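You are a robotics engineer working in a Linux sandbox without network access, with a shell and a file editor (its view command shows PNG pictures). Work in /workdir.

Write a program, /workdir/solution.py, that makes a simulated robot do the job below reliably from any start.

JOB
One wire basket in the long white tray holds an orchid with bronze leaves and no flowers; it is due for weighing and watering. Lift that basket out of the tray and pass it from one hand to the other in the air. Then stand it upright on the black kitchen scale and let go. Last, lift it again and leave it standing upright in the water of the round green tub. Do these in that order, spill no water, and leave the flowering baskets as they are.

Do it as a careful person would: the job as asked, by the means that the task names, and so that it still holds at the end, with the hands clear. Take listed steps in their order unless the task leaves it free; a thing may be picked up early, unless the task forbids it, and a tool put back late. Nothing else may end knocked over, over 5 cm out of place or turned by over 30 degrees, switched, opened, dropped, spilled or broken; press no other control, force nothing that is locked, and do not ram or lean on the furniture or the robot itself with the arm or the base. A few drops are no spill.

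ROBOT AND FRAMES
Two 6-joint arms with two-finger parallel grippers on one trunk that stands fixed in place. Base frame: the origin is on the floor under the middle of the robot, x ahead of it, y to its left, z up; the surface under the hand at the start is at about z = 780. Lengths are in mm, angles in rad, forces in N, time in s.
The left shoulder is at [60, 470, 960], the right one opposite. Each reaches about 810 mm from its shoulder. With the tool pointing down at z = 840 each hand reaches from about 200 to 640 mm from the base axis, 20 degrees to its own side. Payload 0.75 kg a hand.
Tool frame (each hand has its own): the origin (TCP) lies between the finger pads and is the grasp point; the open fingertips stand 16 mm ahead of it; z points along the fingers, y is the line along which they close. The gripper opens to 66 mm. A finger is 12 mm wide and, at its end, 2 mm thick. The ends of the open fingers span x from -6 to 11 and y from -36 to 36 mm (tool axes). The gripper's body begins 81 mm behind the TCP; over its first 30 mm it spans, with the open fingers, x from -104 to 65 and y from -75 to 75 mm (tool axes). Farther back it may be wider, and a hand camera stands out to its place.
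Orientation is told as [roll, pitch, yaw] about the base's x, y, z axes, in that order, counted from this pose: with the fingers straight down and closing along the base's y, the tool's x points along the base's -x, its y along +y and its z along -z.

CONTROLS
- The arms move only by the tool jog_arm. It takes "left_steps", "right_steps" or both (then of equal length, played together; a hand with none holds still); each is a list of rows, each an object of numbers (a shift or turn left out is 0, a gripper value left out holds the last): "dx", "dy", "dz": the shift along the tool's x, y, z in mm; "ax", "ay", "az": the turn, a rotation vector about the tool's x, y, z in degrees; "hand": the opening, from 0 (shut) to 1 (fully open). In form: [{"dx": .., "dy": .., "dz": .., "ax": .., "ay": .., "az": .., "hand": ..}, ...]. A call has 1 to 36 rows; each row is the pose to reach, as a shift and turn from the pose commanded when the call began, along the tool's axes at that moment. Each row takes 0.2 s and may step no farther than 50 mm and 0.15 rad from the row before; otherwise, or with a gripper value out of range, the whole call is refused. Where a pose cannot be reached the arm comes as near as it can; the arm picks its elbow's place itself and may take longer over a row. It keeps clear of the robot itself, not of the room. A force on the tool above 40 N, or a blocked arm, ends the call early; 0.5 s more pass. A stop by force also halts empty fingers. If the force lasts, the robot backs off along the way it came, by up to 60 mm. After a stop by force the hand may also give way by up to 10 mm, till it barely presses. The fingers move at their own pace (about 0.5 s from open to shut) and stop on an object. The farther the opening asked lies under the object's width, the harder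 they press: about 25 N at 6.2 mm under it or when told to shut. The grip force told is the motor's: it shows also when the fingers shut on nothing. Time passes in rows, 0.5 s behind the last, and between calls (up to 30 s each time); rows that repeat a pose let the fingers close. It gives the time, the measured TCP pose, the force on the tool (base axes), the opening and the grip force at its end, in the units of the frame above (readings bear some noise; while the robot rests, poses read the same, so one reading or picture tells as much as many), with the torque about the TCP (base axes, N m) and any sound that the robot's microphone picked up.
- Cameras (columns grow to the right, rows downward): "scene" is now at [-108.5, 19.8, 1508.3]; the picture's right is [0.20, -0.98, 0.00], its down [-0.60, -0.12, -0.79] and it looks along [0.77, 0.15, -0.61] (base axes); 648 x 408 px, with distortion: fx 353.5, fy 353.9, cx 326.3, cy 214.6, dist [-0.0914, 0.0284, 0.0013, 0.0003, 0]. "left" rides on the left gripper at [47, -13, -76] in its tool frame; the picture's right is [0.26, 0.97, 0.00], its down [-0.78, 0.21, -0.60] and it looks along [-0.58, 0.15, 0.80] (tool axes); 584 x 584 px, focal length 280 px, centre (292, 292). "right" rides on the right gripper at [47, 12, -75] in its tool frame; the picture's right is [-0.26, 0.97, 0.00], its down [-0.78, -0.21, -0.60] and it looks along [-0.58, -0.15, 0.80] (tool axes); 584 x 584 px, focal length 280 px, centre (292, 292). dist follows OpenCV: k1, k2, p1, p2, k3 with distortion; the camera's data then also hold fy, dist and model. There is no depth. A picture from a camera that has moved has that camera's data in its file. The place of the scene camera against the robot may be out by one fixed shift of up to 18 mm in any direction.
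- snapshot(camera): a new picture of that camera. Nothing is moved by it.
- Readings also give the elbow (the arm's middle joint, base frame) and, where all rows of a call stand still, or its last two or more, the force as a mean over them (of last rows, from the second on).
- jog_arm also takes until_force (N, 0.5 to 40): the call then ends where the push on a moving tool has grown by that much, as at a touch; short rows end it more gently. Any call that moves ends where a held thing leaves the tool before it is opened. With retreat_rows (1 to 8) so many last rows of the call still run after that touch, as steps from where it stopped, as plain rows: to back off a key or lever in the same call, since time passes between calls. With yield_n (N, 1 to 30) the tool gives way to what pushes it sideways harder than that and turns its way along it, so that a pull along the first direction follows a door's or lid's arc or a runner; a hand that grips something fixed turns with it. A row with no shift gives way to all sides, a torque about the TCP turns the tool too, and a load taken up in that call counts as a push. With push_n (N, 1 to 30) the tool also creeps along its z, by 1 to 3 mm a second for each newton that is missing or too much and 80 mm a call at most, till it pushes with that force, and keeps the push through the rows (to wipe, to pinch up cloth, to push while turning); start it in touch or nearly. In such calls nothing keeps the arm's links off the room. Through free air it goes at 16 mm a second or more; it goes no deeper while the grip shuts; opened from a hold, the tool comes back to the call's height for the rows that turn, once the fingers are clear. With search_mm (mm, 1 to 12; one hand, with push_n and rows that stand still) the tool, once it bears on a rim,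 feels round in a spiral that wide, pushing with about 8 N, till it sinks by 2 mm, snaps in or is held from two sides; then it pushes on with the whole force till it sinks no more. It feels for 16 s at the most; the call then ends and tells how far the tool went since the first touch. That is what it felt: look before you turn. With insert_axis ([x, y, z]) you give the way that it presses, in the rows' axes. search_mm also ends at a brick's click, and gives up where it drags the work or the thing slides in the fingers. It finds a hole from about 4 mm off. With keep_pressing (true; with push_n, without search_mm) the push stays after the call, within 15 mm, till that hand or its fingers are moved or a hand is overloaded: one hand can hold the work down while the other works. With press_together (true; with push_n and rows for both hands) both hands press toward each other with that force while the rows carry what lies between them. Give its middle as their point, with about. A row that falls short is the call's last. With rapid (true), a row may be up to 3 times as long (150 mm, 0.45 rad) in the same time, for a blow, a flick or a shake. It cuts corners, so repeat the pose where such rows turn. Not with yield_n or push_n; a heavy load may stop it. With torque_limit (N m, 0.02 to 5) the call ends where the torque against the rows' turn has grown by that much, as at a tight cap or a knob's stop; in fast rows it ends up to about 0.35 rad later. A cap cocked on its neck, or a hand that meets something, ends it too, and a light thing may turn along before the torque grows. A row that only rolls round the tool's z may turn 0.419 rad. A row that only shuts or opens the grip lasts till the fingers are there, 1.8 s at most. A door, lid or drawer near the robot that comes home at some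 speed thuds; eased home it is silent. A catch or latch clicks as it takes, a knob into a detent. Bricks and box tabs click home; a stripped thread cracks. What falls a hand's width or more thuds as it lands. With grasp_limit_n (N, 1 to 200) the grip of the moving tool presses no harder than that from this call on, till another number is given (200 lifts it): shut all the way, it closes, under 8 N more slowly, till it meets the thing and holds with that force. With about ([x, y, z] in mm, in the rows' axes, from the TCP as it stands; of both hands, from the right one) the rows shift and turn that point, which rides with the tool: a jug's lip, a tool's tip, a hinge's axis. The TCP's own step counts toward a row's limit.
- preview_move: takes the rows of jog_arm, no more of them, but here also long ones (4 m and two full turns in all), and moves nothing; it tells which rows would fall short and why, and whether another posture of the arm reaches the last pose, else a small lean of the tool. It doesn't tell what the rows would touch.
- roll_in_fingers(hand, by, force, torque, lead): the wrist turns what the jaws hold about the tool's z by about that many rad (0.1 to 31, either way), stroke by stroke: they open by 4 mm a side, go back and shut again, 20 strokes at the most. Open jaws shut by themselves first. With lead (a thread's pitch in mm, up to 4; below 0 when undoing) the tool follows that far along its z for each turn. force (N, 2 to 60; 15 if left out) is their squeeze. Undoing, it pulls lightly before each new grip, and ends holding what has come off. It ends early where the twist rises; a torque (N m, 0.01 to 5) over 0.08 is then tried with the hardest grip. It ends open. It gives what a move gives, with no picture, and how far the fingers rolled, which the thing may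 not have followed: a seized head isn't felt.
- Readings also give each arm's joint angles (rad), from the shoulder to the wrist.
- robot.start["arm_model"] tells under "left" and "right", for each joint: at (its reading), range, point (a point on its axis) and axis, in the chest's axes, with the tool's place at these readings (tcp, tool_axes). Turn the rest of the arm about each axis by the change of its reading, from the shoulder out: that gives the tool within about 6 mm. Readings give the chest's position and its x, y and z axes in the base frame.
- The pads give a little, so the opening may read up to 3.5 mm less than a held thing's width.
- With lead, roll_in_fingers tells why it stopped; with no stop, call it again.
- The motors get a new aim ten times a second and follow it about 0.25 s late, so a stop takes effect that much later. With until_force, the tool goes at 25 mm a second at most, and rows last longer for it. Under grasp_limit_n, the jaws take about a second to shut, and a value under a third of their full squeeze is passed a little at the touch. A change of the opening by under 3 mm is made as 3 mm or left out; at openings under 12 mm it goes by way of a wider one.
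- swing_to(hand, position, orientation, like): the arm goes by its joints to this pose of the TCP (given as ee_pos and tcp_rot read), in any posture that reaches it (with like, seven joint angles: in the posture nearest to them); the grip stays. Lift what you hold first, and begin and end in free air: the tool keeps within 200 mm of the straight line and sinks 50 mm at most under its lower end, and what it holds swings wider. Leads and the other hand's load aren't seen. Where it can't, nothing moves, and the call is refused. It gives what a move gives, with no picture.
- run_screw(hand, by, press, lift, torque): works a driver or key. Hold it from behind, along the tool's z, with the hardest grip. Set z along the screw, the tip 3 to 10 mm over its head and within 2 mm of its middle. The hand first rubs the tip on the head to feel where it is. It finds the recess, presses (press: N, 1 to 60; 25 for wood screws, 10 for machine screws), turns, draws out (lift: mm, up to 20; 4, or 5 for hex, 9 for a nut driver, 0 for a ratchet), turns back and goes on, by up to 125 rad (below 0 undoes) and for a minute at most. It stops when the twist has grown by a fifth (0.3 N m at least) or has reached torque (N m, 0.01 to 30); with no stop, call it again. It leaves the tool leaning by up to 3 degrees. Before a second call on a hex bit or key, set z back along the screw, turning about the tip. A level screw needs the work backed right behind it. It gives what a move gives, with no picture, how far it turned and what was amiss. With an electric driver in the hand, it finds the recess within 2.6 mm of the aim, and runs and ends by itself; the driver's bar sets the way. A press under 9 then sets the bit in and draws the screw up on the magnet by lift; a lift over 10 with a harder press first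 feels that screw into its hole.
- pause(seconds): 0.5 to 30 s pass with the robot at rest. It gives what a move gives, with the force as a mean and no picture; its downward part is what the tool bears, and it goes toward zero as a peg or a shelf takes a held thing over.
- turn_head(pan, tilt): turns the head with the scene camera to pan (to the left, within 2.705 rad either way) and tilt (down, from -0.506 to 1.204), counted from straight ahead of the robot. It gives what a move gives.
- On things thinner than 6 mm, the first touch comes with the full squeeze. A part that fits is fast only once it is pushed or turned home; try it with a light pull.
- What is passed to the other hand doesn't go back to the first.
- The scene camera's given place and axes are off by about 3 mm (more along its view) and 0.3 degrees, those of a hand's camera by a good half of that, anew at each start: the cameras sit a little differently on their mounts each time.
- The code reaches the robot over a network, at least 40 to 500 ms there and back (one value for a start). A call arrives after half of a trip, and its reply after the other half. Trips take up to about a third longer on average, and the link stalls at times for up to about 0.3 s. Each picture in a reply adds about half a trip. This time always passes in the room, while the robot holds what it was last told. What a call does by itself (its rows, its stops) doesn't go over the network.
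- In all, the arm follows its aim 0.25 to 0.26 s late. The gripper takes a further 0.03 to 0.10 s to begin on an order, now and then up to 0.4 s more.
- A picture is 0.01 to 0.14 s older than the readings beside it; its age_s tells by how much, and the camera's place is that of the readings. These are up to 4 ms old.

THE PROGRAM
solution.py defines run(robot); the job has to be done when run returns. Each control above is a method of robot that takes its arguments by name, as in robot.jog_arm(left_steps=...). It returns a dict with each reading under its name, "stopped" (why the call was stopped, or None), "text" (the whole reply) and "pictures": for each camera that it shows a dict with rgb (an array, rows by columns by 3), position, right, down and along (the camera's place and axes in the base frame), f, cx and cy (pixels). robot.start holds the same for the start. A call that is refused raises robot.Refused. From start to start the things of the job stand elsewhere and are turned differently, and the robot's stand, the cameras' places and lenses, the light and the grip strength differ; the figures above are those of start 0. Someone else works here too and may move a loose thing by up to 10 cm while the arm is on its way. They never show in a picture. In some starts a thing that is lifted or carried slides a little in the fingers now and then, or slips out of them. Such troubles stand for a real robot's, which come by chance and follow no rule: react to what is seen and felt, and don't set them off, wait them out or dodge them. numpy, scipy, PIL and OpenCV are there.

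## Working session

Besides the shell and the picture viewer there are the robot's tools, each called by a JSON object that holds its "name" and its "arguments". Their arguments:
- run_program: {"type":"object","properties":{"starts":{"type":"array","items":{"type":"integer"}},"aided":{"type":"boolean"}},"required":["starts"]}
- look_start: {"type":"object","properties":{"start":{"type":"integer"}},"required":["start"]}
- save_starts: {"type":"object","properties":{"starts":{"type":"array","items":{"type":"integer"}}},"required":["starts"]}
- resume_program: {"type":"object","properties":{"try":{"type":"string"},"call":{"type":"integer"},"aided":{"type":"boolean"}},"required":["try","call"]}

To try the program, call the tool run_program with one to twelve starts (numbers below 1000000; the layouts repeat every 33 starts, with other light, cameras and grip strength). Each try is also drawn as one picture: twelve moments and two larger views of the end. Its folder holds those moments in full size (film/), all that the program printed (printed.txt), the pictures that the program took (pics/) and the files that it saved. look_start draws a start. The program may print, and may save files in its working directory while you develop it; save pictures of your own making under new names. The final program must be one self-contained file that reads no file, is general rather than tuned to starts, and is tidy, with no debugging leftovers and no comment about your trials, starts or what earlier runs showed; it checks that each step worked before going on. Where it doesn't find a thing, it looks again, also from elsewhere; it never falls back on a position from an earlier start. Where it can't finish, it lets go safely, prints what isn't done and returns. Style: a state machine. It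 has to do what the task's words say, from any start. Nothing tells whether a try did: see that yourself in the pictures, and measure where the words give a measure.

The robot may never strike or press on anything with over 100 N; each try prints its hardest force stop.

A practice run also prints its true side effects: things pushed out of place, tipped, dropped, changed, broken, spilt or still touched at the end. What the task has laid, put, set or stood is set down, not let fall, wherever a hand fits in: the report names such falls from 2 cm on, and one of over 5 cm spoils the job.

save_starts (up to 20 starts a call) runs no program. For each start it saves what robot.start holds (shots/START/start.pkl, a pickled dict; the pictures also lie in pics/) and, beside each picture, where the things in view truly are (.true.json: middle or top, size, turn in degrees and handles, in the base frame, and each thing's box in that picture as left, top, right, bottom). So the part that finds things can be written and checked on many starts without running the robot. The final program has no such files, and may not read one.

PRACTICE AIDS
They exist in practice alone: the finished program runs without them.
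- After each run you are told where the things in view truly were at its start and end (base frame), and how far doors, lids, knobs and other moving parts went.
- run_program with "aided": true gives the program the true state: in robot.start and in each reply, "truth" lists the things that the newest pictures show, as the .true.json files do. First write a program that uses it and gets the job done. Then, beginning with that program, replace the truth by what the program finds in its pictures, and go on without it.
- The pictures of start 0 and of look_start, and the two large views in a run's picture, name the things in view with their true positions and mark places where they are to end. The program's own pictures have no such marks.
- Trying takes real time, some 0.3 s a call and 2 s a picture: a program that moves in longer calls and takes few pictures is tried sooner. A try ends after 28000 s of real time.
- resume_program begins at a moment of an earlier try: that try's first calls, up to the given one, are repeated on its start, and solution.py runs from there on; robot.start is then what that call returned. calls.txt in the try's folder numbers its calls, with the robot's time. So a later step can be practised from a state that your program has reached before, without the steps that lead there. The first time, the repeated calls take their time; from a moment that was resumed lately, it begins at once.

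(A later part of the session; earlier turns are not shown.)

View /workdir/v/a.png

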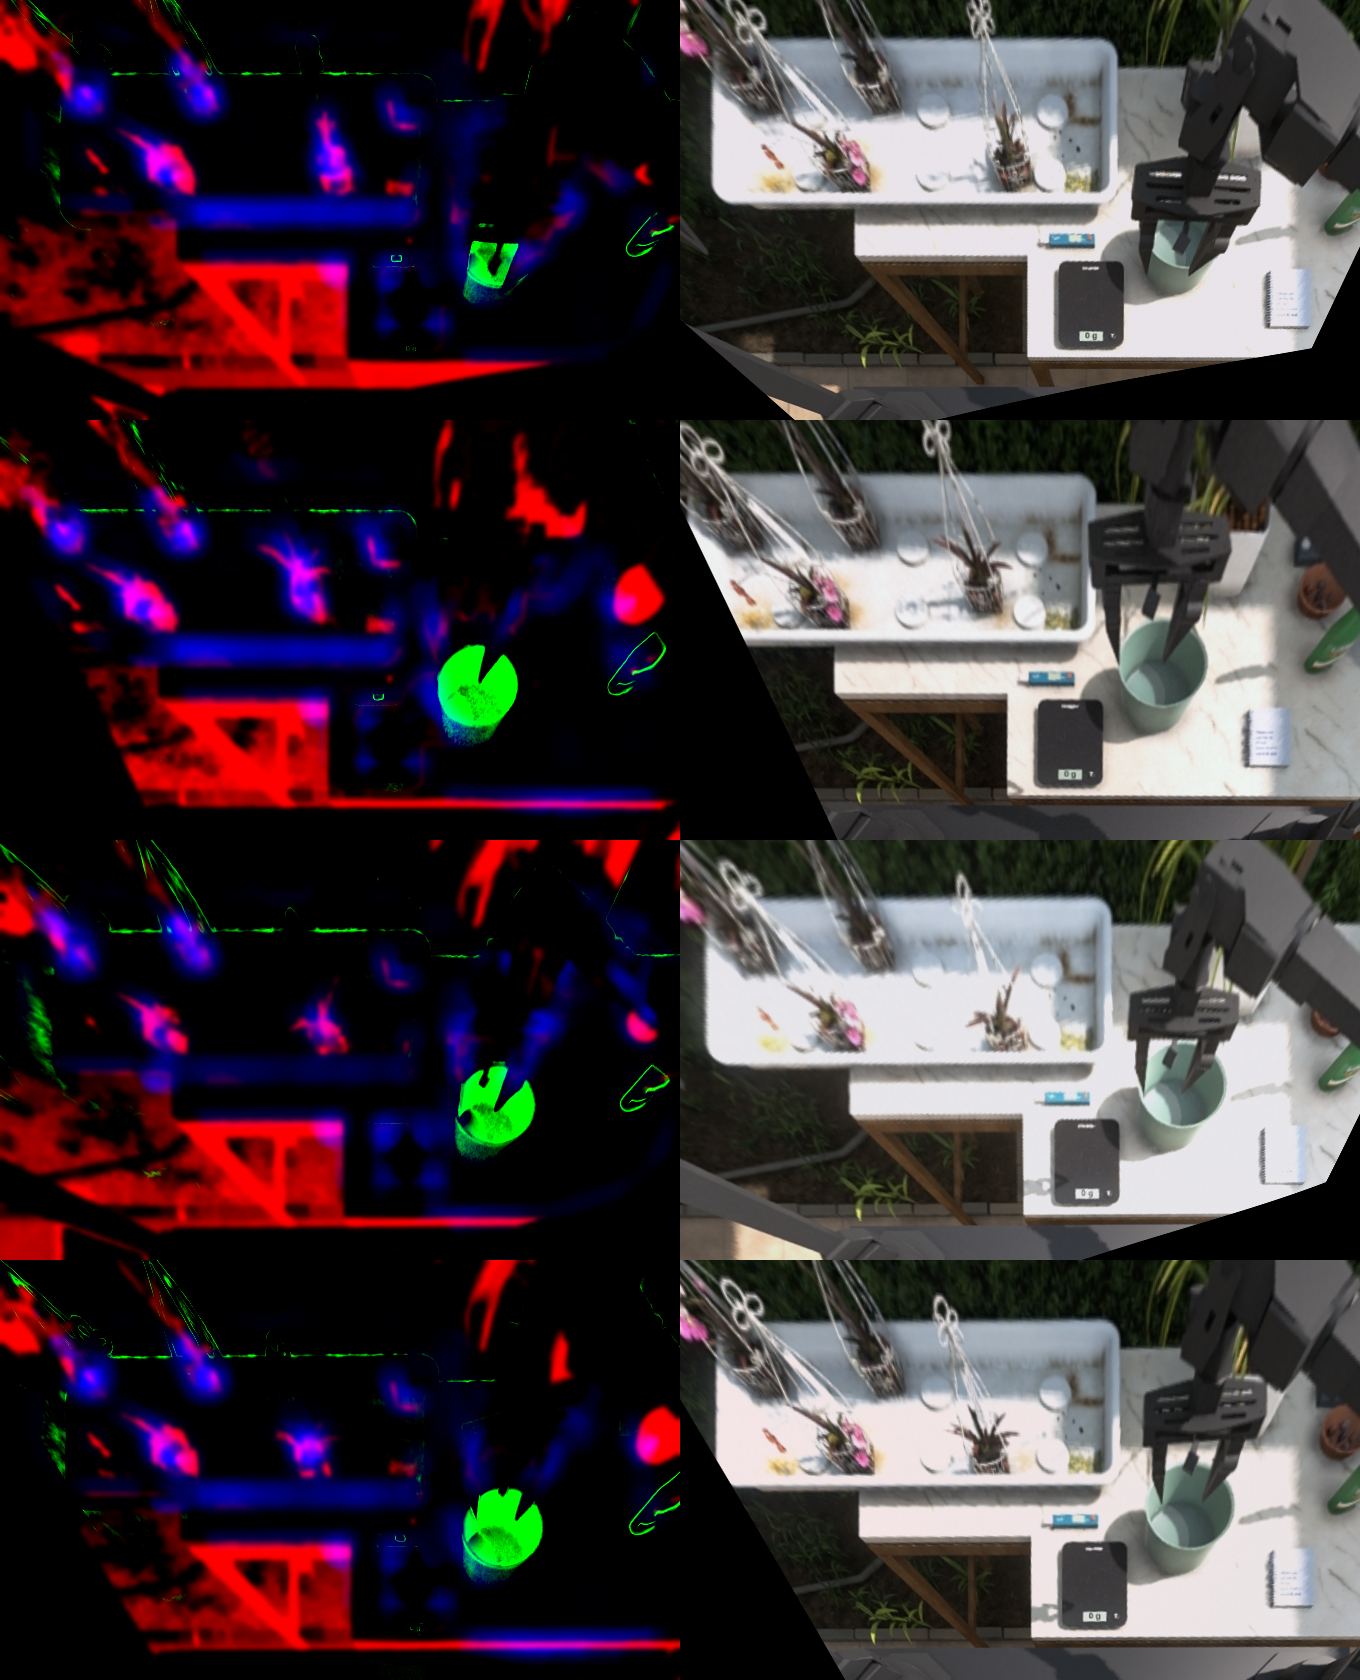

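```bash
cd /workdir; ls; cat wire.py
```

```text
__pycache__
arm.py
ba.pkl
ba.py
ba2.pkl
ba2.py
exp.py
exp2.py
fmodel.py
kin.py
pics
refit.py
runs
shots
show.py
solution.py
start0
table.py
ttest.py
v
wire.py
wire_old.py
from collections import namedtuple

import cv2
import numpy as np
from scipy.interpolate import CubicSpline
from scipy.ndimage import map_coordinates
from scipy.spatial.transform import Rotation


def turn(v):
    return Rotation.from_rotvec(v).as_matrix()


def rotvec(R):
    return Rotation.from_matrix(R).as_rotvec()


def unit(v):
    return v / np.linalg.norm(v, axis=-1, keepdims=True)


UP = np.array([0.0, 0.0, 1.0])
WIRE = 2.6


def hanger_model():
    """Points and tangents along the ring, the four loops and the four hanger wires."""
    a = np.linspace(0, 2 * np.pi, 27)
    curves = [np.c_[12.2 * np.cos(a) - 0.3, 0.7 - 2.6 * np.cos(a), 22.2 + 12.5 * np.sin(a)]]
    a = np.linspace(-2.2, 2.2, 16)
    out = 15.7 + 12.2 * np.cos(a) + 1.65 * np.sin(a)
    up = 5.9 - 2.6 * np.cos(a) + 7.75 * np.sin(a)
    levels = [-150, -120, -90, -60, -35, -18, -6]
    z = np.linspace(-140, -14, 22)
    spread = CubicSpline(levels, [61.0, 56.6, 45.9, 31.6, 18.0, 9.5, 4.9])(z)
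    lean = np.outer(CubicSpline(levels, [9.1, 8.2, 7.2, 5.2, 2.9, 1.55, 0.7])(z), [-0.3, 1])
    for c, s in ((1, 0), (0, 1), (-1, 0), (0, -1)):
        curves.append(np.c_[out * c, out * s, up])
        curves.append(np.c_[np.outer(spread, [c, s]) + lean, z])
    return (np.vstack([(c[1:] + c[:-1]) / 2 for c in curves]),
            unit(np.vstack([c[1:] - c[:-1] for c in curves])))


POINTS, TANGENTS = hanger_model()
KNOT = POINTS[:, 2] > -55
CONE = unit(np.array([0.025, -0.083, 1]))
MARGIN = 110
BRIGHT = np.log(120)

# A hanger as seen: its collar and axes, the share of its wires seen, and the lead over the fit turned by a quarter.
Sight = namedtuple('Sight', 'place axes share lead')


class WireView:
    """Finds the basket's hanger in one picture of a hand camera."""

    def __init__(self, pic, tool, gap):
        self.f, self.centre = pic['f'], np.array([pic['cx'], pic['cy']])
        self.place, self.axes = np.array(pic['position']), np.array([pic['right'], pic['down'], pic['along']])
        self.eye, self.to_tool, self.gap = (self.place - tool[0]) @ tool[1], self.axes @ tool[1], gap
        white = pic['rgb'].min(axis=2).astype(np.float32)
        self.grey = cv2.GaussianBlur(np.log(white + 20), (0, 0), 0.7)
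        grain = np.abs(self.grey - cv2.GaussianBlur(self.grey, (0, 0), 2.5))
        self.noise = 0.05 + 4 * cv2.medianBlur(np.clip(grain * 1000, 0, 255).astype(np.uint8), 41) / 1000
        self.size = np.array(white.shape[::-1])

    def pixels(self, P):
        return P[..., :2] / np.maximum(P[..., 2:], 5) * self.f + self.centre

    def behind_fingers(self, P):
        """Which points of the camera's frame the hand's own wedge-shaped fingers hide."""
        rays = P @ self.to_tool
        thickness = np.array([0, 4, 9, 15] * 2)[:, None]
        faces = np.repeat([-1, 1], 4)[:, None] * (self.gap / 2 + thickness)
        share = (faces - self.eye[1]) / (rays[:, 1] + 1e-9)
        x, back = self.eye[0] + share * rays[:, 0], 15 - self.eye[2] - share * rays[:, 2]
        inside = (back > 3 * thickness - 6 * (thickness > 0)) & (x > -0.19 * back) & (x < 9.5 + 0.27 * back)
        return (inside & (share > 0) & (share < 1)).any(0)

    def outline(self, R, t):
        """Pixels, normals and widths of the model's wires, and which of them can be seen."""
        P = POINTS @ R.T + t
        u = self.pixels(P)
        d = (self.pixels(P + 0.1 * TANGENTS @ R.T) - u) * P[:, 2:] / (0.1 * self.f)
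        seen = (np.linalg.norm(d, axis=1) > 0.3) & (P[:, 2] > 25) & (u > 4).all(1) & (u < self.size - 5).all(1)
        d = unit(d + 1e-9)
        return u, np.c_[-d[:, 1], d[:, 0]], WIRE * self.f / np.maximum(P[:, 2], 25), seen & ~self.behind_fingers(P)

    @staticmethod
    def evidence(left, middle, right, noise):
        """0 to 1: how clearly a line stands out lighter than its sides, or darker against a bright ground."""
        low, high = np.minimum(left, right), np.maximum(left, right)
        light = middle - 0.75 * high - 0.25 * low
        dark = (0.75 * low + 0.25 * high - middle) * np.clip((low - BRIGHT) / 0.25, 0, 1)
        line = np.maximum(np.maximum(light, dark), 0)
        return line ** 2 / (line ** 2 + noise ** 2)

    def line_maps(self, width):
        """Half-size maps of line evidence for eight directions."""
        maps = []
        for a in np.arange(8) * np.pi / 8:
            n = np.array([np.cos(a), np.sin(a)])
            y, x = np.mgrid[-7:8, -7:8]
            across, along = x * n[0] + y * n[1], y * n[0] - x * n[1]
            kernel = np.exp(-0.5 * (across / (0.2 * width + 0.2)) ** 2 - 0.5 * (along / 2.2) ** 2)
            g = cv2.filter2D(self.grey, -1, (kernel / kernel.sum()).astype(np.float32))
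            sides = [cv2.warpAffine(g, np.c_[np.eye(2), s * n * (width / 2 + 2)], tuple(self.size),
                                    borderMode=cv2.BORDER_REPLICATE) for s in (-1, 1)]
            e = self.evidence(sides[0], g, sides[1], self.noise).astype(np.float32)
            e = cv2.GaussianBlur(cv2.dilate(e, np.ones((3, 3))), (0, 0), 1.5)
            maps.append(cv2.resize(e - cv2.blur(e, (41, 41)), None, fx=0.5, fy=0.5, interpolation=cv2.INTER_AREA))
        return np.pad(maps, ((0, 0), (MARGIN, MARGIN), (MARGIN, MARGIN)))

    def slide(self, maps, R, t, span):
        """Shifts the knot by up to 2 * span pixels to where it matches best: votes, rotation, place."""
        u, n, _, seen = self.outline(R, t)
        use = seen & KNOT
        bins = np.round(np.arctan2(n[use, 1], n[use, 0]) / (np.pi / 8)).astype(int) % 8
        votes = np.zeros((2 * span + 1,) * 2, np.float32)
        for b, (x, y) in zip(bins, (u[use] / 2).astype(int) + MARGIN - span):
            votes += maps[b, y:y + 2 * span + 1, x:x + 2 * span + 1]
        _, best, _, (x, y) = cv2.minMaxLoc(votes)
        return best, R, t + np.array([x - span, y - span, 0]) * 2 * t[2] / self.f

    def match(self, R, t, search):
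        """For each model point the nearest wire across it: pixel, normal, evidence and whether it is in view."""
        u, n, w, seen = self.outline(R, t)
        shifts = np.arange(-search, search + 0.01, 0.33)

        def grey(off):
            p = u[:, None] + n[:, None] * (shifts + off[:, None])[..., None]
            return map_coordinates(self.grey, [p[..., 1], p[..., 0]], order=1, mode='nearest')

        noise = map_coordinates(self.noise, [u[:, 1], u[:, 0]], order=0, mode='nearest')[:, None]
        middle = (grey(-0.3 * w) + grey(0 * w) + grey(0.3 * w)) / 3
        left, right = grey(-w / 2 - 1.8), grey(w / 2 + 1.8)
        e = self.evidence(left, middle, right, noise)
        j = (e * np.abs(2 * middle - left - right) * np.exp(-0.5 * (shifts / search) ** 2)).argmax(1)
        return u + n * shifts[j][:, None], n, e[np.arange(len(j)), j] * seen, seen

    def refine(self, R, t, up, lean, searches):
        """Fits the pose to the wires. The basket's axis is expected within about lean rad of up."""
        for search in searches:
            search *= max(1, 110 / np.linalg.norm(t)) if search > 2 else 1
            q, n, e, _ = self.match(R, t, search)
            for _ in range(3):
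                arm = POINTS @ R.T
                P = arm + t
                depth = np.maximum(P[:, 2:], 5)
                miss = ((self.pixels(P) - q) * n).sum(1)
                g = np.c_[n, -(n * P[:, :2] / depth).sum(1)] * self.f / depth
                J = np.c_[np.cross(arm, g), g]
                w = e ** 2 / (1 + (2.5 * miss / search) ** 2)
                A, b = J.T @ (J * w[:, None]) + np.diag([50.0] * 3 + [0.01] * 3), -J.T @ (w * miss)
                A[:3, :3] += (np.eye(3) - np.outer(up, up)) * (2.5 / lean) ** 2
                b[:3] += np.cross(R[:, 2], up) * (2.5 / lean) ** 2
                x = np.linalg.solve(A, b)
                R, t = turn(x[:3]) @ R, t + x[3:]
        return self.rate(R, t) + (R, t)

    def rate(self, R, t):
        """How much wire the pose explains, with overlapping wires counted once, and the share seen of the knot."""
        u, n, e, seen = self.match(R, t, 0.7)
        close = np.exp(-((u[:, None] - u) ** 2).sum(-1) / (4 * self.f / np.linalg.norm(t)) ** 2) * (n @ n.T) ** 2
        weight = seen * np.where(KNOT, 1, 0.6) / close.sum(1)
        return (weight * (e - 0.2)).sum(), (weight * e)[KNOT].sum() / max(weight[KNOT].sum(), 25)

    def find(self, place, axes, reach, twist, lean):
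        """The best fit within reach mm of a pose of the base frame, and within twist rad about its axis."""
        R, t = self.axes @ axes, self.axes @ (place - self.place)
        if t[2] < 30:
            return Sight(place, axes, 0.0, 0.0)
        up, best = R[:, 2], lambda fit: fit[0]
        across = unit(np.cross(up, t))
        maps = self.line_maps(WIRE * self.f / t[2])
        steps = int(min(reach / np.linalg.norm(t), 0.35) / 0.07 + 0.5)
        scales = np.exp(0.07 * np.arange(-steps, steps + 1))
        span = int(np.clip(reach * self.f / t[2] / 2, 6, MARGIN))
        leans = (-lean, 0, lean)
        turns = np.linspace(-twist, twist, 2 * int(twist / 0.25) + 3)
        turned = [turn(across * pitch) @ R @ turn(CONE * a) for a in turns for pitch in leans]
        votes = sorted((max((self.slide(maps, Rt, t * s, span) for s in scales), key=best) for Rt in turned), key=best)
        places = []
        for _, _, other in votes[::-1]:
            if len(places) < 3 and all(np.linalg.norm(unit(other) - unit(p)) > 0.05 for p in places):
                places.append(other)
        fits = [self.refine(Rt, t, up, lean, (7, 5, 4, 3, 2)) for Rt in turned]
        for t in places:
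            starts = [max((self.slide(maps, turn(unit(t) * roll) @ Rt, t * s, 6) for roll in leans
                           for s in (0.9, 0.95, 1, 1.05, 1.1)), key=best) for Rt in turned]
            fits += [self.refine(Rc, tc, up, lean, (5, 4, 3, 2)) for _, Rc, tc in sorted(starts, key=best)[-12:]]
        quarters = range(4 if twist > 1 else 1)
        for _ in range(2):
            _, _, R, t = max(fits, key=best)
            fits += [self.refine(R @ turn(CONE * (quarter * np.pi / 2 + a)), t * s, up, lean, (5, 3, 2, 1.5))
                     for quarter in quarters for a, s in ((0, 1), (-0.12, 1), (0.12, 1), (0, 0.95), (0, 1.05))]
        score, share, R, t = max(fits, key=best)
        crosswise = max((fit[0] for fit in fits if abs(fit[2][:, 0] @ R[:, 0]) < 0.5), default=0)
        return Sight(self.axes.T @ t + self.place, self.axes.T @ R, share, score - crosswise)
```

```bash
cd /workdir; cat arm.py; cat table.py
```

```text
from wire import *

TOOL_DOWN = np.diag([-1.0, 1.0, -1.0])
WAIST, SHOULDER, ELBOW = 0, 1, 3
HAND_LENGTH = 200.0


def level(heading, dip=0.0):
    """Tool axes with the fingers pointing along a heading, closing sideways, the camera below them."""
    return turn(UP * heading) @ turn([0, dip - np.pi / 2, 0]) @ TOOL_DOWN


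def bearing(v):
    return np.arctan2(v[1], v[0])


def wrap(angle, period=2 * np.pi):
    return (angle + period / 2) % period - period / 2


class Trouble(Exception):
    """A step did not work out."""


class Arm:
    """Moves one arm along joint paths and leads each joint by the lag that its friction causes."""

    def __init__(self, bot, side):
        self.bot, self.side = bot, side
        model = bot.now['arm_model'][side]
        self.zero, self.limits = np.array(model['at']), np.array(model['range'])
        chest = np.array(bot.now['chest position'])
        self.points, self.axes = np.array(model['point']) + chest, np.array(model['axis'])
        self.tool = np.array(model['tcp']) + chest, np.array(model['tool_axes']).T
        self.shoulder = self.points[SHOULDER]
        self.lag = {1: np.radians([-0.1, 0.6, 0, 0.1, 0, 0.2, 0]), -1: np.radians([0.1, 2.0, 0, 0.8, 0, 0.5, 0])}
        self.aim = self.pose()
        self.aim_joints = self.joints()

    def joints(self):
        return np.array(self.bot.now[self.side + '_joint angles'])

    def pose(self):
        R = Rotation.from_euler('xyz', self.bot.now[self.side + '_tcp_rot']).as_matrix() @ TOOL_DOWN
        return np.array(self.bot.now[self.side + '_ee_pos']), R

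    def gap(self):
        return self.bot.now[self.side + '_finger_gap']

    def forward(self, q):
        """The tool's place and axes at joint angles q, and the Jacobian."""
        R, t, points, axes = np.eye(3), np.zeros(3), [], []
        for point, axis, Rj in zip(self.points, self.axes, turn(self.axes * (q - self.zero)[:, None])):
            points.append(R @ point + t)
            axes.append(R @ axis)
            R, t = R @ Rj, t + R @ (point - Rj @ point)
        p = R @ self.tool[0] + t
        return p, R @ self.tool[1], np.vstack([np.cross(axes, p - points).T, HAND_LENGTH * np.array(axes).T])

    def inverse(self, p, R, q):
        """Joint angles near q for a pose, or None where the arm does not reach it."""
        for _ in range(150):
            pq, Rq, J = self.forward(q)
            miss = np.r_[p - pq, HAND_LENGTH * rotvec(R @ Rq.T)]
            if np.linalg.norm(miss) < 0.03:
                return q
            step = J.T @ np.linalg.solve(J @ J.T + 30 * np.eye(6), miss)
            q = np.clip(q + step * min(1, 0.25 / np.abs(step).max()), *self.limits.T)
        return q if np.linalg.norm(miss) < 1 else None

    def posture(self, p, R):
        """Joint angles for a level pose, with the elbow up and the forearm unflipped."""
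        waist = bearing(p - self.shoulder) * self.axes[WAIST][2]
        return self.inverse(p, R, np.array([waist, 0.2, 0, 2, 0, -0.7, 0]))

    def swing(self, p, R):
        """Goes by the joints to a level pose, through free air."""
        q = self.posture(p, R)
        if q is None:
            raise Trouble(f'the {self.side} hand cannot reach {p.round()}')
        angles = Rotation.from_matrix(R @ TOOL_DOWN.T @ turn([0, 1e-4, 0])).as_euler('xyz')
        self.bot.call('swing_to', hand=self.side, position=p.tolist(), orientation=angles.tolist(), like=q.tolist())
        self.aim, self.aim_joints = (p, R), q
        if self.bot.now['stopped']:
            self.aim, self.aim_joints = self.pose(), self.joints()
            raise Trouble(self.bot.now['stopped'])

    def follow(self, path, learn=True, **options):
        """Plays a list of joint angles, about one a row."""
        lead = self.joints() - self.aim_joints
        way = np.zeros(7)
        aims, last = [], self.joints()
        for q in path:
            moving = np.abs(q - last) > 0.0006
            way[moving] = np.sign(q - last)[moving]
            last = np.where(moving, q, last)
            goal = q - np.where(way > 0, self.lag[1], np.where(way < 0, self.lag[-1], lead))
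            before = aims[-1] if aims else self.aim_joints
            (p0, R0, _), (p1, R1, _) = self.forward(before), self.forward(goal)
            parts = int(max(np.linalg.norm(p1 - p0) / 42, np.linalg.norm(rotvec(R1 @ R0.T)) / 0.12, np.abs(goal - before).max() / 0.2)) + 1
            aims += [before + (goal - before) * (k + 1) / parts for k in range(parts)]
        aims += aims[-1:] * 2
        for first in range(0, len(aims), 36):
            self.play(aims[first:first + 36], options)
        if learn:
            lag = self.joints() - self.aim_joints
            for s in (1, -1):
                self.lag[s] = np.where(way == s, np.clip(lag, -0.07, 0.07), self.lag[s])
            self.lag[1], self.lag[-1] = np.minimum(self.lag[1], lag), np.maximum(self.lag[-1], lag)

    def play(self, aims, options):
        p0, R0 = self.aim
        rows = []
        for q in aims:
            p, R, _ = self.forward(q)
            values = np.r_[R0.T @ (p - p0), np.degrees(rotvec(R0.T @ R))]
            rows.append(dict(zip(('dx', 'dy', 'dz', 'ax', 'ay', 'az'), values.tolist())))
        self.bot.call('jog_arm', **{self.side + '_steps': rows}, **options)
        self.aim, self.aim_joints = (p, R), aims[-1]
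        if self.bot.now['stopped'] or 'out of reach' in self.bot.now['text']:
            self.aim, self.aim_joints = self.pose(), self.joints()
            raise Trouble(self.bot.now['stopped'] or f'the {self.side} hand fell short')

    def through(self, poses, **options):
        """Moves the tool through a list of closely spaced poses."""
        path = [self.joints()]
        for p, R in poses:
            path.append(self.inverse(p, R, path[-1]))
            if path[-1] is None:
                raise Trouble(f'the {self.side} hand cannot reach {p.round()}')
        self.follow(path[1:], **options)

    def move(self, p, R, step=30.0, within=None, **options):
        """Moves the tool along a straight line, gently at both ends, and trims it to within so many mm."""
        for _ in range(5 if within else 1):
            p0, R0, _ = self.forward(self.joints())
            w = rotvec(R @ R0.T)
            n = int(1.4 * max(np.linalg.norm(p - p0), 250 * np.linalg.norm(w)) / step) + 1
            shares = (1 - np.cos(np.pi * np.arange(1, n + 1) / n)) / 2
            self.through([(p0 + (p - p0) * s, turn(w * s) @ R0) for s in shares], **options)
            if within and np.linalg.norm(self.pose()[0] - p) < within:
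                break

    def grip(self, opening, **options):
        self.bot.call('jog_arm', **{self.side + '_steps': [{'hand': opening}] * 3}, **options)
        if self.bot.now['stopped']:
            self.aim, self.aim_joints = self.pose(), self.joints()
from arm import *

TABLE_Z, PAN_Z, FLOOR_Z, RIM_Z = 780.0, 798.0, 784.0, 883.0
CELL = 2.5
GRID = np.stack(np.meshgrid(np.arange(100, 1150, CELL), np.arange(-650, 1050, CELL), indexing='ij'), axis=-1)
PATCH = np.stack(np.meshgrid(*[np.arange(-80, 81) * CELL] * 2, indexing='ij'), axis=-1)


def ramp(value, low, high):
    return np.clip((value - low) / (high - low), 0, 1).astype(np.float32)


def mean_over(image, shape):
    """The mean of a top view over a shape laid around each of its cells."""
    return cv2.filter2D(image, -1, (shape / shape.sum()).astype(np.float32), borderType=cv2.BORDER_CONSTANT)


def peak(score):
    cell = np.unravel_index(score.argmax(), score.shape)
    return score[cell], GRID[cell]


class TableView:
    """Finds things in one picture of the scene camera, by way of top views of level planes."""

    def __init__(self, pic):
        self.pic, self.eye = pic, np.array(pic['position'])
        self.axes = np.array([pic['right'], pic['down'], pic['along']])
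        rgb = pic['rgb'].astype(np.float32)
        light = rgb.mean(axis=2)
        white = np.percentile(light, 94)
        tint = np.median((rgb / (light[..., None] + 1))[(light > 0.55 * white) & (rgb.max(axis=2) < 245)], axis=0)
        self.rgb = rgb / tint / white

    def pixels(self, P):
        C = (P - self.eye) @ self.axes.T
        x, y = np.moveaxis(np.clip(C[..., :2] / np.maximum(C[..., 2:], 1), -1.6, 1.6), -1, 0)
        k1, k2, p1, p2, k3 = self.pic.get('dist', [0] * 5)
        r2 = x * x + y * y
        radial = 1 + r2 * (k1 + r2 * (k2 + r2 * k3))
        u = self.pic['cx'] + self.pic['f'] * (x * radial + 2 * p1 * x * y + p2 * (r2 + 2 * x * x))
        v = self.pic['cy'] + self.pic.get('fy', self.pic['f']) * (y * radial + p1 * (r2 + 2 * y * y) + 2 * p2 * x * y)
        return np.stack([u, v], axis=-1).astype(np.float32)

    def plan(self, z):
        """The red, green and blue planes of the top view at height z."""
        u = self.pixels(np.dstack([GRID, np.full(GRID.shape[:2], z)]))
        return np.moveaxis(cv2.remap(self.rgb.astype(np.float32), u, None, cv2.INTER_LINEAR), -1, 0)

    def carried(self, P, z):
        """Where points appear in the top view at height z."""
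        return (self.eye + (P - self.eye) * (self.eye[2] - z) / (self.eye[2] - P[..., 2:]))[..., :2]

    def pan(self):
        """The middle of the scale's pan: a black oblong on the white table, with the display at its near end."""
        light = self.plan((TABLE_Z + PAN_Z) / 2).mean(axis=0)
        dark = ramp(light, 0.55, 0.35)
        fits = []
        for angle in np.radians(np.arange(-45, 46, 5)):
            along = np.array([np.cos(angle), np.sin(angle)])
            beyond = np.maximum(np.abs(PATCH @ along) - 115, np.abs(PATCH @ [-along[1], along[0]]) - 86)
            inside = (beyond < 0) * (0.2 + (beyond > -20))
            fits.append(peak(mean_over(dark, inside) - mean_over(dark, (beyond > 0) & (beyond < 20))) + (along,))
        score, middle, along = max(fits, key=lambda fit: fit[0])
        self.score = score
        return np.r_[middle + 18 * along, PAN_Z] if score > 0.5 else None

    def tub(self):
        """The middle of the tub's floor: the outline of a mint green, round, tapering wall."""
        r, g, b = self.plan(RIM_Z)
        mint = ramp((g - r) / (g + 0.01), 0.05, 0.12) * ramp(b / (g + 0.01), 0.7, 0.8) * ramp(g - b, -0.02, 0.01) * ramp(g, 0.15, 0.25)
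        _, middle = peak(mean_over(mint, np.linalg.norm(PATCH, axis=-1) < 100))
        for _ in range(2):
            foot = self.carried(np.r_[middle, TABLE_Z], RIM_Z) - middle
            beyond = np.min([np.linalg.norm(PATCH - s * foot, axis=-1) - 100 + 30 * s for s in np.linspace(0, 1, 9)], axis=0)
            inside = (beyond < 0) * (0.2 + (beyond > -20))
            score, middle = peak(mean_over(mint, inside) - mean_over(mint, (beyond > 0) & (beyond < 20)))
        self.score = score;self.dbg=mint
        return np.r_[middle, FLOOR_Z] if score > 0.4 else None

    def plant(self, near):
        """The foot of a basket that is about at near: the middle of its reddish stones and leaves."""
        r, g, b = self.plan(near[2] + 55)
        red = ramp((r - (g + b) / 2) / (r + 0.15), 0.04, 0.16) * ramp(g, 0.8, 0.6)
        red = cv2.GaussianBlur(cv2.morphologyEx(red, cv2.MORPH_CLOSE, np.ones((7, 7))), (0, 0), 2)
        middle = near[:2]
        for _ in range(8):
            weight = red * ramp(np.linalg.norm(GRID - middle, axis=-1), 80, 45)
            middle = (weight[..., None] * GRID).sum((0, 1)) / (weight.sum() + 1e-6)
        self.score = weight.sum() * CELL ** 2;self.dbg=red
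        return np.r_[middle, near[2]] if self.score > 1000 else None

    def baskets(self):
        """The feet of the baskets on a white ground, strongest first, each with the area of its flowers in mm²."""
        r, g, b = self.plan(FLOOR_Z + 45)
        radius = np.linalg.norm(PATCH, axis=-1)
        filled = mean_over(ramp(g, 0.6, 0.35) * ramp(r - b, -0.02, 0.02) * ramp(r - g, -0.03, 0.0), radius < 40)
        score = filled * ramp(mean_over(ramp(g, 0.35, 0.5), (radius > 65) & (radius < 90)), 0.4, 0.75)
        feet = []
        self.dbg=score.copy();self.scores=[]
        while score.max() > 0.2:
            self.scores.append(score.max())
            feet.append(np.r_[peak(score)[1], FLOOR_Z])
            score[np.linalg.norm(GRID - feet[-1][:2], axis=-1) < 95] = 0
        r, g, b = np.moveaxis(self.rgb, -1, 0)
        petals = np.argwhere((r - g > 0.2) & (r > 1.45 * g) & (b > 0.93 * g))[:, ::-1]
        self.petals=petals
        flowers = np.zeros(len(feet))
        if feet and len(petals):
            stems = self.pixels(np.array(feet)[:, None] + np.outer(np.arange(40, 260, 10), UP))
            size = np.linalg.norm(np.array(feet) - self.eye, axis=1) / self.pic['f']
            apart = np.linalg.norm(stems[:, :, None] - petals, axis=-1).min(axis=1) * size[:, None]
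            flowers = ((apart == apart.min(axis=0)) & (apart < 130)).sum(axis=1) * size ** 2
        return list(zip(feet, flowers))
```

```bash
cd /workdir; cat solution.py; cat exp2.py; cat show.py; cat ttest.py
```

```text
import sys;sys.path.insert(0,'/workdir')
from exp2 import *
rad=np.radians
ALL=1.5
NECK=np.array([-13.,0,-12]);PITCH=rad(-10)
RING=np.array([35.,0,-8]);DIP=rad(15)
def run(robot):
    B=Bot(robot)
    try: job(B)
    finally: B.save()
def setdown(B,A,z_pred,tag):
    p,R=A.pose();p=p.copy()
    for dz in np.arange(20,-26,-7.5):
        p[2]=z_pred+dz
        q=A.inverse(p,R,A.joints())
        if dz==20: A.move(p,R,step=15);lag=A.joints()-A.aim_joints
        else: A.play([q-lag]*3,{})
        B.diag(A,f'{tag} {dz}',p);b=B.tb()
        if b and b['foot_top_z'][0]<(799 if tag=='scale' else 785.5) and b['tilt']<3:
            if locals().get('hit'): break
            hit=True
def neck(B,A,S,h):
    R=level(h,PITCH);u=level(h)[:,2]
    for back in (100,45,0,0):
        p=S.place-R@NECK-back*u
        A.move(p,R,within=1.5 if back==0 else None);B.diag(A,'at',p)
        S=B.see(A,S.place,S.axes,30,tag=f'back{back}')
    A.grip(18/66);B.tb('shut')
    return B.see(A,S.place,S.axes,10,.4,tag='shut'),R
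def held(B,A,S,was,tag):
    p,R=A.pose();M=R@was[1].T
    return B.see(A,p+M@(S.place-was[0]),M@S.axes,12,.3,.15,tag=tag),(p,R)
def job(B):
    L,Rt=B.L,B.R
    b=B.thing('bronze wing basket');k=np.array(b['handles'][0]);yaw=rad(b['yaw']+45)
    pan=np.array(B.thing('kitchen scale pan')['top']);tub=np.array(B.thing('soak tub')['top'])
    print('pan',pan,'tub',tub)
    h0=bearing(k-L.shoulder)
    h=h0+np.clip(wrap(yaw+np.pi/4-h0,np.pi/2),-.35,.35);print('head',np.degrees([h0,h,yaw,wrap(yaw+np.pi/4-h,np.pi/2)]))
    R=level(h,PITCH);u=level(h)[:,2]
    L.swing(k-200*u+120*UP,level(h))
    Rt.swing(np.array([400,-220,1130.]),level(rad(60),DIP))
    S,R=neck(B,L,Sight(k,turn(UP*yaw),0,0),h);was=L.pose()
    top=L.pose()[0][2]+80
    for i in range(5):
        q=L.joints();poses=[]
        if L.pose()[0][2]>top-6: break
        while not poses or poses[-1][0][2]<top:
            q=q.copy();q[ELBOW]-=.025
            p,Rq,_=L.forward(q);poses.append((p+HAND_LENGTH*(R[:,2]-Rq[:,2]),R))
        try: L.through(poses)
        except Trouble: pass
        B.diag(L,'lifted',poses[-1][0])
    B.tb('lifted')
    S,was=held(B,L,S,was,'lifted')
    ring=wrap(bearing(S.axes[:,0])-rad(12)-h-np.pi,np.pi)   # ring plane relative to straight opposite
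    spread=np.pi+np.clip(ring,rad(-47),rad(25));print('ring',np.degrees([ring,spread]))
    hl=-spread/2
    for goal in (h0-.1,h0-.7,-np.pi/2):
      for i in range(4):
        p,Rn=L.pose();w=p-HAND_LENGTH*Rn[:,2];a0=bearing(Rn[:,2]);path=[L.joints()]
        if a0<goal+.03: break
        for a in np.linspace(a0,goal,int((a0-goal)/.05)+2)[1:]:
            q=L.inverse(w+HAND_LENGTH*level(a,PITCH)[:,2],level(a,PITCH),path[-1]);q[:4]=path[0][:4];path.append(q)
        try: L.follow(path[1:])
        except Trouble: pass
        B.diag(L,'yawed')
    B.tb('yawed')
    S,was=held(B,L,S,was,'yawed')
    R=level(hl,PITCH);H=pan+(223+55)*UP-R@NECK
    for i in range(8):
        p=L.pose()[0];share=min(1,60*(i+1)/np.linalg.norm(H-p));p=p+(H-p)*share
        try: L.move(p,R if share==1 else level(-np.pi/2,PITCH),step=20)
        except Trouble: continue
        B.diag(L,'carry',p)
        if share==1: break
    B.tb('there')
    S,was=held(B,L,S,was,'there')
    S=Sight(L.pose()[0]+L.pose()[1]@NECK,S.axes,0,0)
    R=level(hl+spread,DIP);u=level(hl+spread)[:,2]
    for i,back in enumerate((130,70,35,0,0)):
        p=S.place-R@RING-back*u
        Rt.move(p,R,within=1.5 if back==0 else None);B.diag(Rt,'R',p)
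        S=B.see(Rt,S.place,S.axes,50 if i==0 else 20,ALL if i==0 else .2,.15,tag=f'back{back}')
        if S.share<.25: raise Trouble('lost')
    B.tb('around')
    Rt.grip(0);B.tb('both');S=B.see(Rt,S.place,S.axes,10,tag='both');was=Rt.pose()
    L.grip(1);B.tb('left open')
    p,R=L.pose();L.move(p-110*level(hl)[:,2],R,step=20);B.tb('left away')
    L.move(np.array([400,330,1120.]),level(rad(-50)))
    S,was=held(B,Rt,S,was,'held');off=S.place-Rt.pose()[0]
    setdown(B,Rt,798+223-off[2],'scale')
    S,was=held(B,Rt,S,was,'down')
    Rt.grip(1);B.tb('let go')
    p,R=Rt.pose();Rt.move(p-100*u+15*UP,R,step=20);B.tb('away')
    S=B.see(Rt,S.place,turn(UP*bearing(S.axes[:,0])),30,tag='away')
    h0=bearing(S.place-Rt.shoulder);h=h0+wrap(bearing(S.axes[:,0])+np.pi/4-h0,np.pi/2);print('head',np.degrees([h0,h]))
    S,R=neck(B,Rt,S,h);was=Rt.pose()
    Rt.move(was[0]+120*UP,R,step=20);B.diag(Rt,'lifted');B.tb('lifted')
    S,was=held(B,Rt,S,was,'lifted')
    R=level(bearing(tub-Rt.shoulder),PITCH);off=R@was[1].T@(S.place-was[0])
    Rt.move(np.r_[tub[:2]-off[:2],was[0][2]],R,step=20);B.diag(Rt,'over tub');B.tb('over tub')
    S,was=held(B,Rt,S,was,'over tub');off=S.place-was[0]
    setdown(B,Rt,784+223-off[2],'tub')
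    S,was=held(B,Rt,S,was,'down')
    Rt.grip(1);B.tb('let go')
    p,R=Rt.pose();Rt.move(p-100*level(bearing(R[:,2]))[:,2],R,step=20);B.tb('away')
    S=B.see(Rt,S.place,S.axes,30,tag='away')
import pickle
from arm import *
np.set_printoptions(precision=1,suppress=True,linewidth=160)
class Bot:
    def __init__(s,robot):
        s.robot=robot;s.now=dict(robot.start);s.log=[];s.moves=[];s.truth=robot.start.get('truth')
        s.L=Arm(s,'left');s.R=Arm(s,'right')
    def call(s,name,**kw):
        o=getattr(s.robot,name)(**kw);s.now.update(o)
        s.moves.append((name,kw,{a:b for a,b in o.items() if a not in('pictures','truth')}))
        if o['stopped'] or 'sound' in o['text']: print('!!',o['stopped'],[l for l in o['text'].split('\n') if 'sound' in l])
        return o
    def snap(s,cam,tag=''):
        o=s.robot.snapshot(camera=cam);s.truth=o.get('truth');s.now.update(o)
        s.log.append(dict(cam=cam,tag=tag,pic=o['pictures'][cam],truth=s.truth,r={a:b for a,b in s.now.items() if a not in('pictures','truth')}))
        return o['pictures'][cam]
    def thing(s,n): return [t for t in s.truth if t['name']==n][0]
    def tb(s,tag=''):
        s.snap('scene',tag)
        try: b=s.thing('bronze wing basket')
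        except IndexError: return
        print('TRUE',tag,np.array(b['handles'][0]),'lean',np.array(b['handles'][0])-b['centre'],'yaw',b['yaw']+45,'tilt',b['tilt'],'foot',b['foot_top_z'][0],'gaps',s.L.gap(),s.R.gap(),'N',s.now['left_gripper_force'],s.now['right_gripper_force']);return b
    def see(s,A,p,axes,reach=30,turns=.2,lean=.1,tag=''):
        pic=s.snap(A.side,tag)
        S=WireView(pic,A.pose(),A.gap()).find(p,axes,reach,turns,lean)
        s.log[-1]['fit']=tuple(S);s.log[-1]['prior']=(p,axes,reach,turns,lean)
        tp,tR=A.pose()
        print('see',A.side,tag,'%.2f %.1f'%(S.share,S.lead),S.place,'in tool',tR.T@(S.place-tp),'yaw %.0f'%np.degrees(bearing(S.axes[:,0])),'up',S.axes[:2,2]*57.3,'up in tool',(tR.T@S.axes[:,2])[1:]*57.3)
        return S
    def diag(s,A,tag,p=None):
        print(tag,s.now['time'],A.pose()[0],'' if p is None else A.pose()[0]-p,'q',np.degrees(A.joints())[[1,3,4,5]],'lag',np.degrees(A.joints()-A.aim_joints)[[0,1,3,4,5,6]],'F',np.array(s.now[A.side+'_contact_force']),A.gap())
    def save(s): pickle.dump((s.log,s.moves),open('log.pkl','wb'))
import sys,glob;sys.path.insert(0,'/workdir')
from wire import *
import pickle
log,moves=pickle.load(open(glob.glob(f'runs/{sys.argv[1]}/log.pkl')[0],'rb'))
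idx=[int(a) for a in sys.argv[2:]]
if not idx: print([(i,l['cam'][0],l['tag']) for i,l in enumerate(log)]);sys.exit()
ims=[]
for i in idx:
    l=log[i];pic=l['pic'];im=pic['rgb'][:,:,::-1].copy()
    if 'fit' in l:
        p,R=l['fit'][:2];P=(POINTS@R.T+p-pic['position'])@np.array([pic['right'],pic['down'],pic['along']]).T;u=P[:,:2]/P[:,2:]*pic['f']+292
        for x,y in u: cv2.circle(im,(int(x+.5),int(y+.5)),1,(0,0,255),-1)
    if l['cam']!='scene': im=im[::-1,::-1].copy()
    else: im=np.pad(im[:,32:616],((88,88),(0,0),(0,0)))
    cv2.putText(im,f"{i} {l['cam']} {l['tag']} "+('%.2f'%l['fit'][2] if 'fit' in l else ''),(5,20),0,.6,(0,255,255),2);ims.append(im)
n=3 if len(ims)!=4 else 2
while len(ims)%n and len(ims)>n: ims.append(ims[0]*0)
cv2.imwrite('v/a.png',np.vstack([np.hstack(ims[i:i+n]) for i in range(0,len(ims),n)]))
from table import *
import pickle,json,time
np.set_printoptions(precision=0,suppress=True,linewidth=200)
ims=[]
for s in range(20):
    d=pickle.load(open(f'shots/{s}/start.pkl','rb'));T=json.load(open(f'shots/{s}/pics/000_scene.true.json'));T=T if isinstance(T,list) else T['things']
    T={t['name']:t for t in T};V=TableView(d['pictures']['scene']);t0=time.time()
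    pan=V.pan();s1=V.score;tub=V.tub();s2=V.score;mint=V.dbg;B=V.baskets();sc=V.dbg
    c=np.array(T['bronze wing basket']['centre'][:2]);tp=np.array(T['kitchen scale pan']['top']);tt=tp+[102,-220,-14]
    f=V.plant(np.r_[c+15,784]);s3=V.score
    print(s,'pan %.2f'%s1,(pan-tp)[:2],'tub %.2f'%s2,tub is not None and (tub-tt)[:2],'plant %.0f'%s3,f is not None and f[:2]-c,[(tuple((b[:2]-c).astype(int).tolist()),int(a),round(float(x),2)) for (b,a),x in zip(B,V.scores)])
    if s in(0,4,7,9):
        im=np.dstack(V.plan(830.)[::-1])*230
        ims.append(np.hstack([im,np.dstack([sc*1.5,mint,V.dbg])*255])[::-1,::-1])
cv2.imwrite('v/a.png',np.vstack(ims))
```

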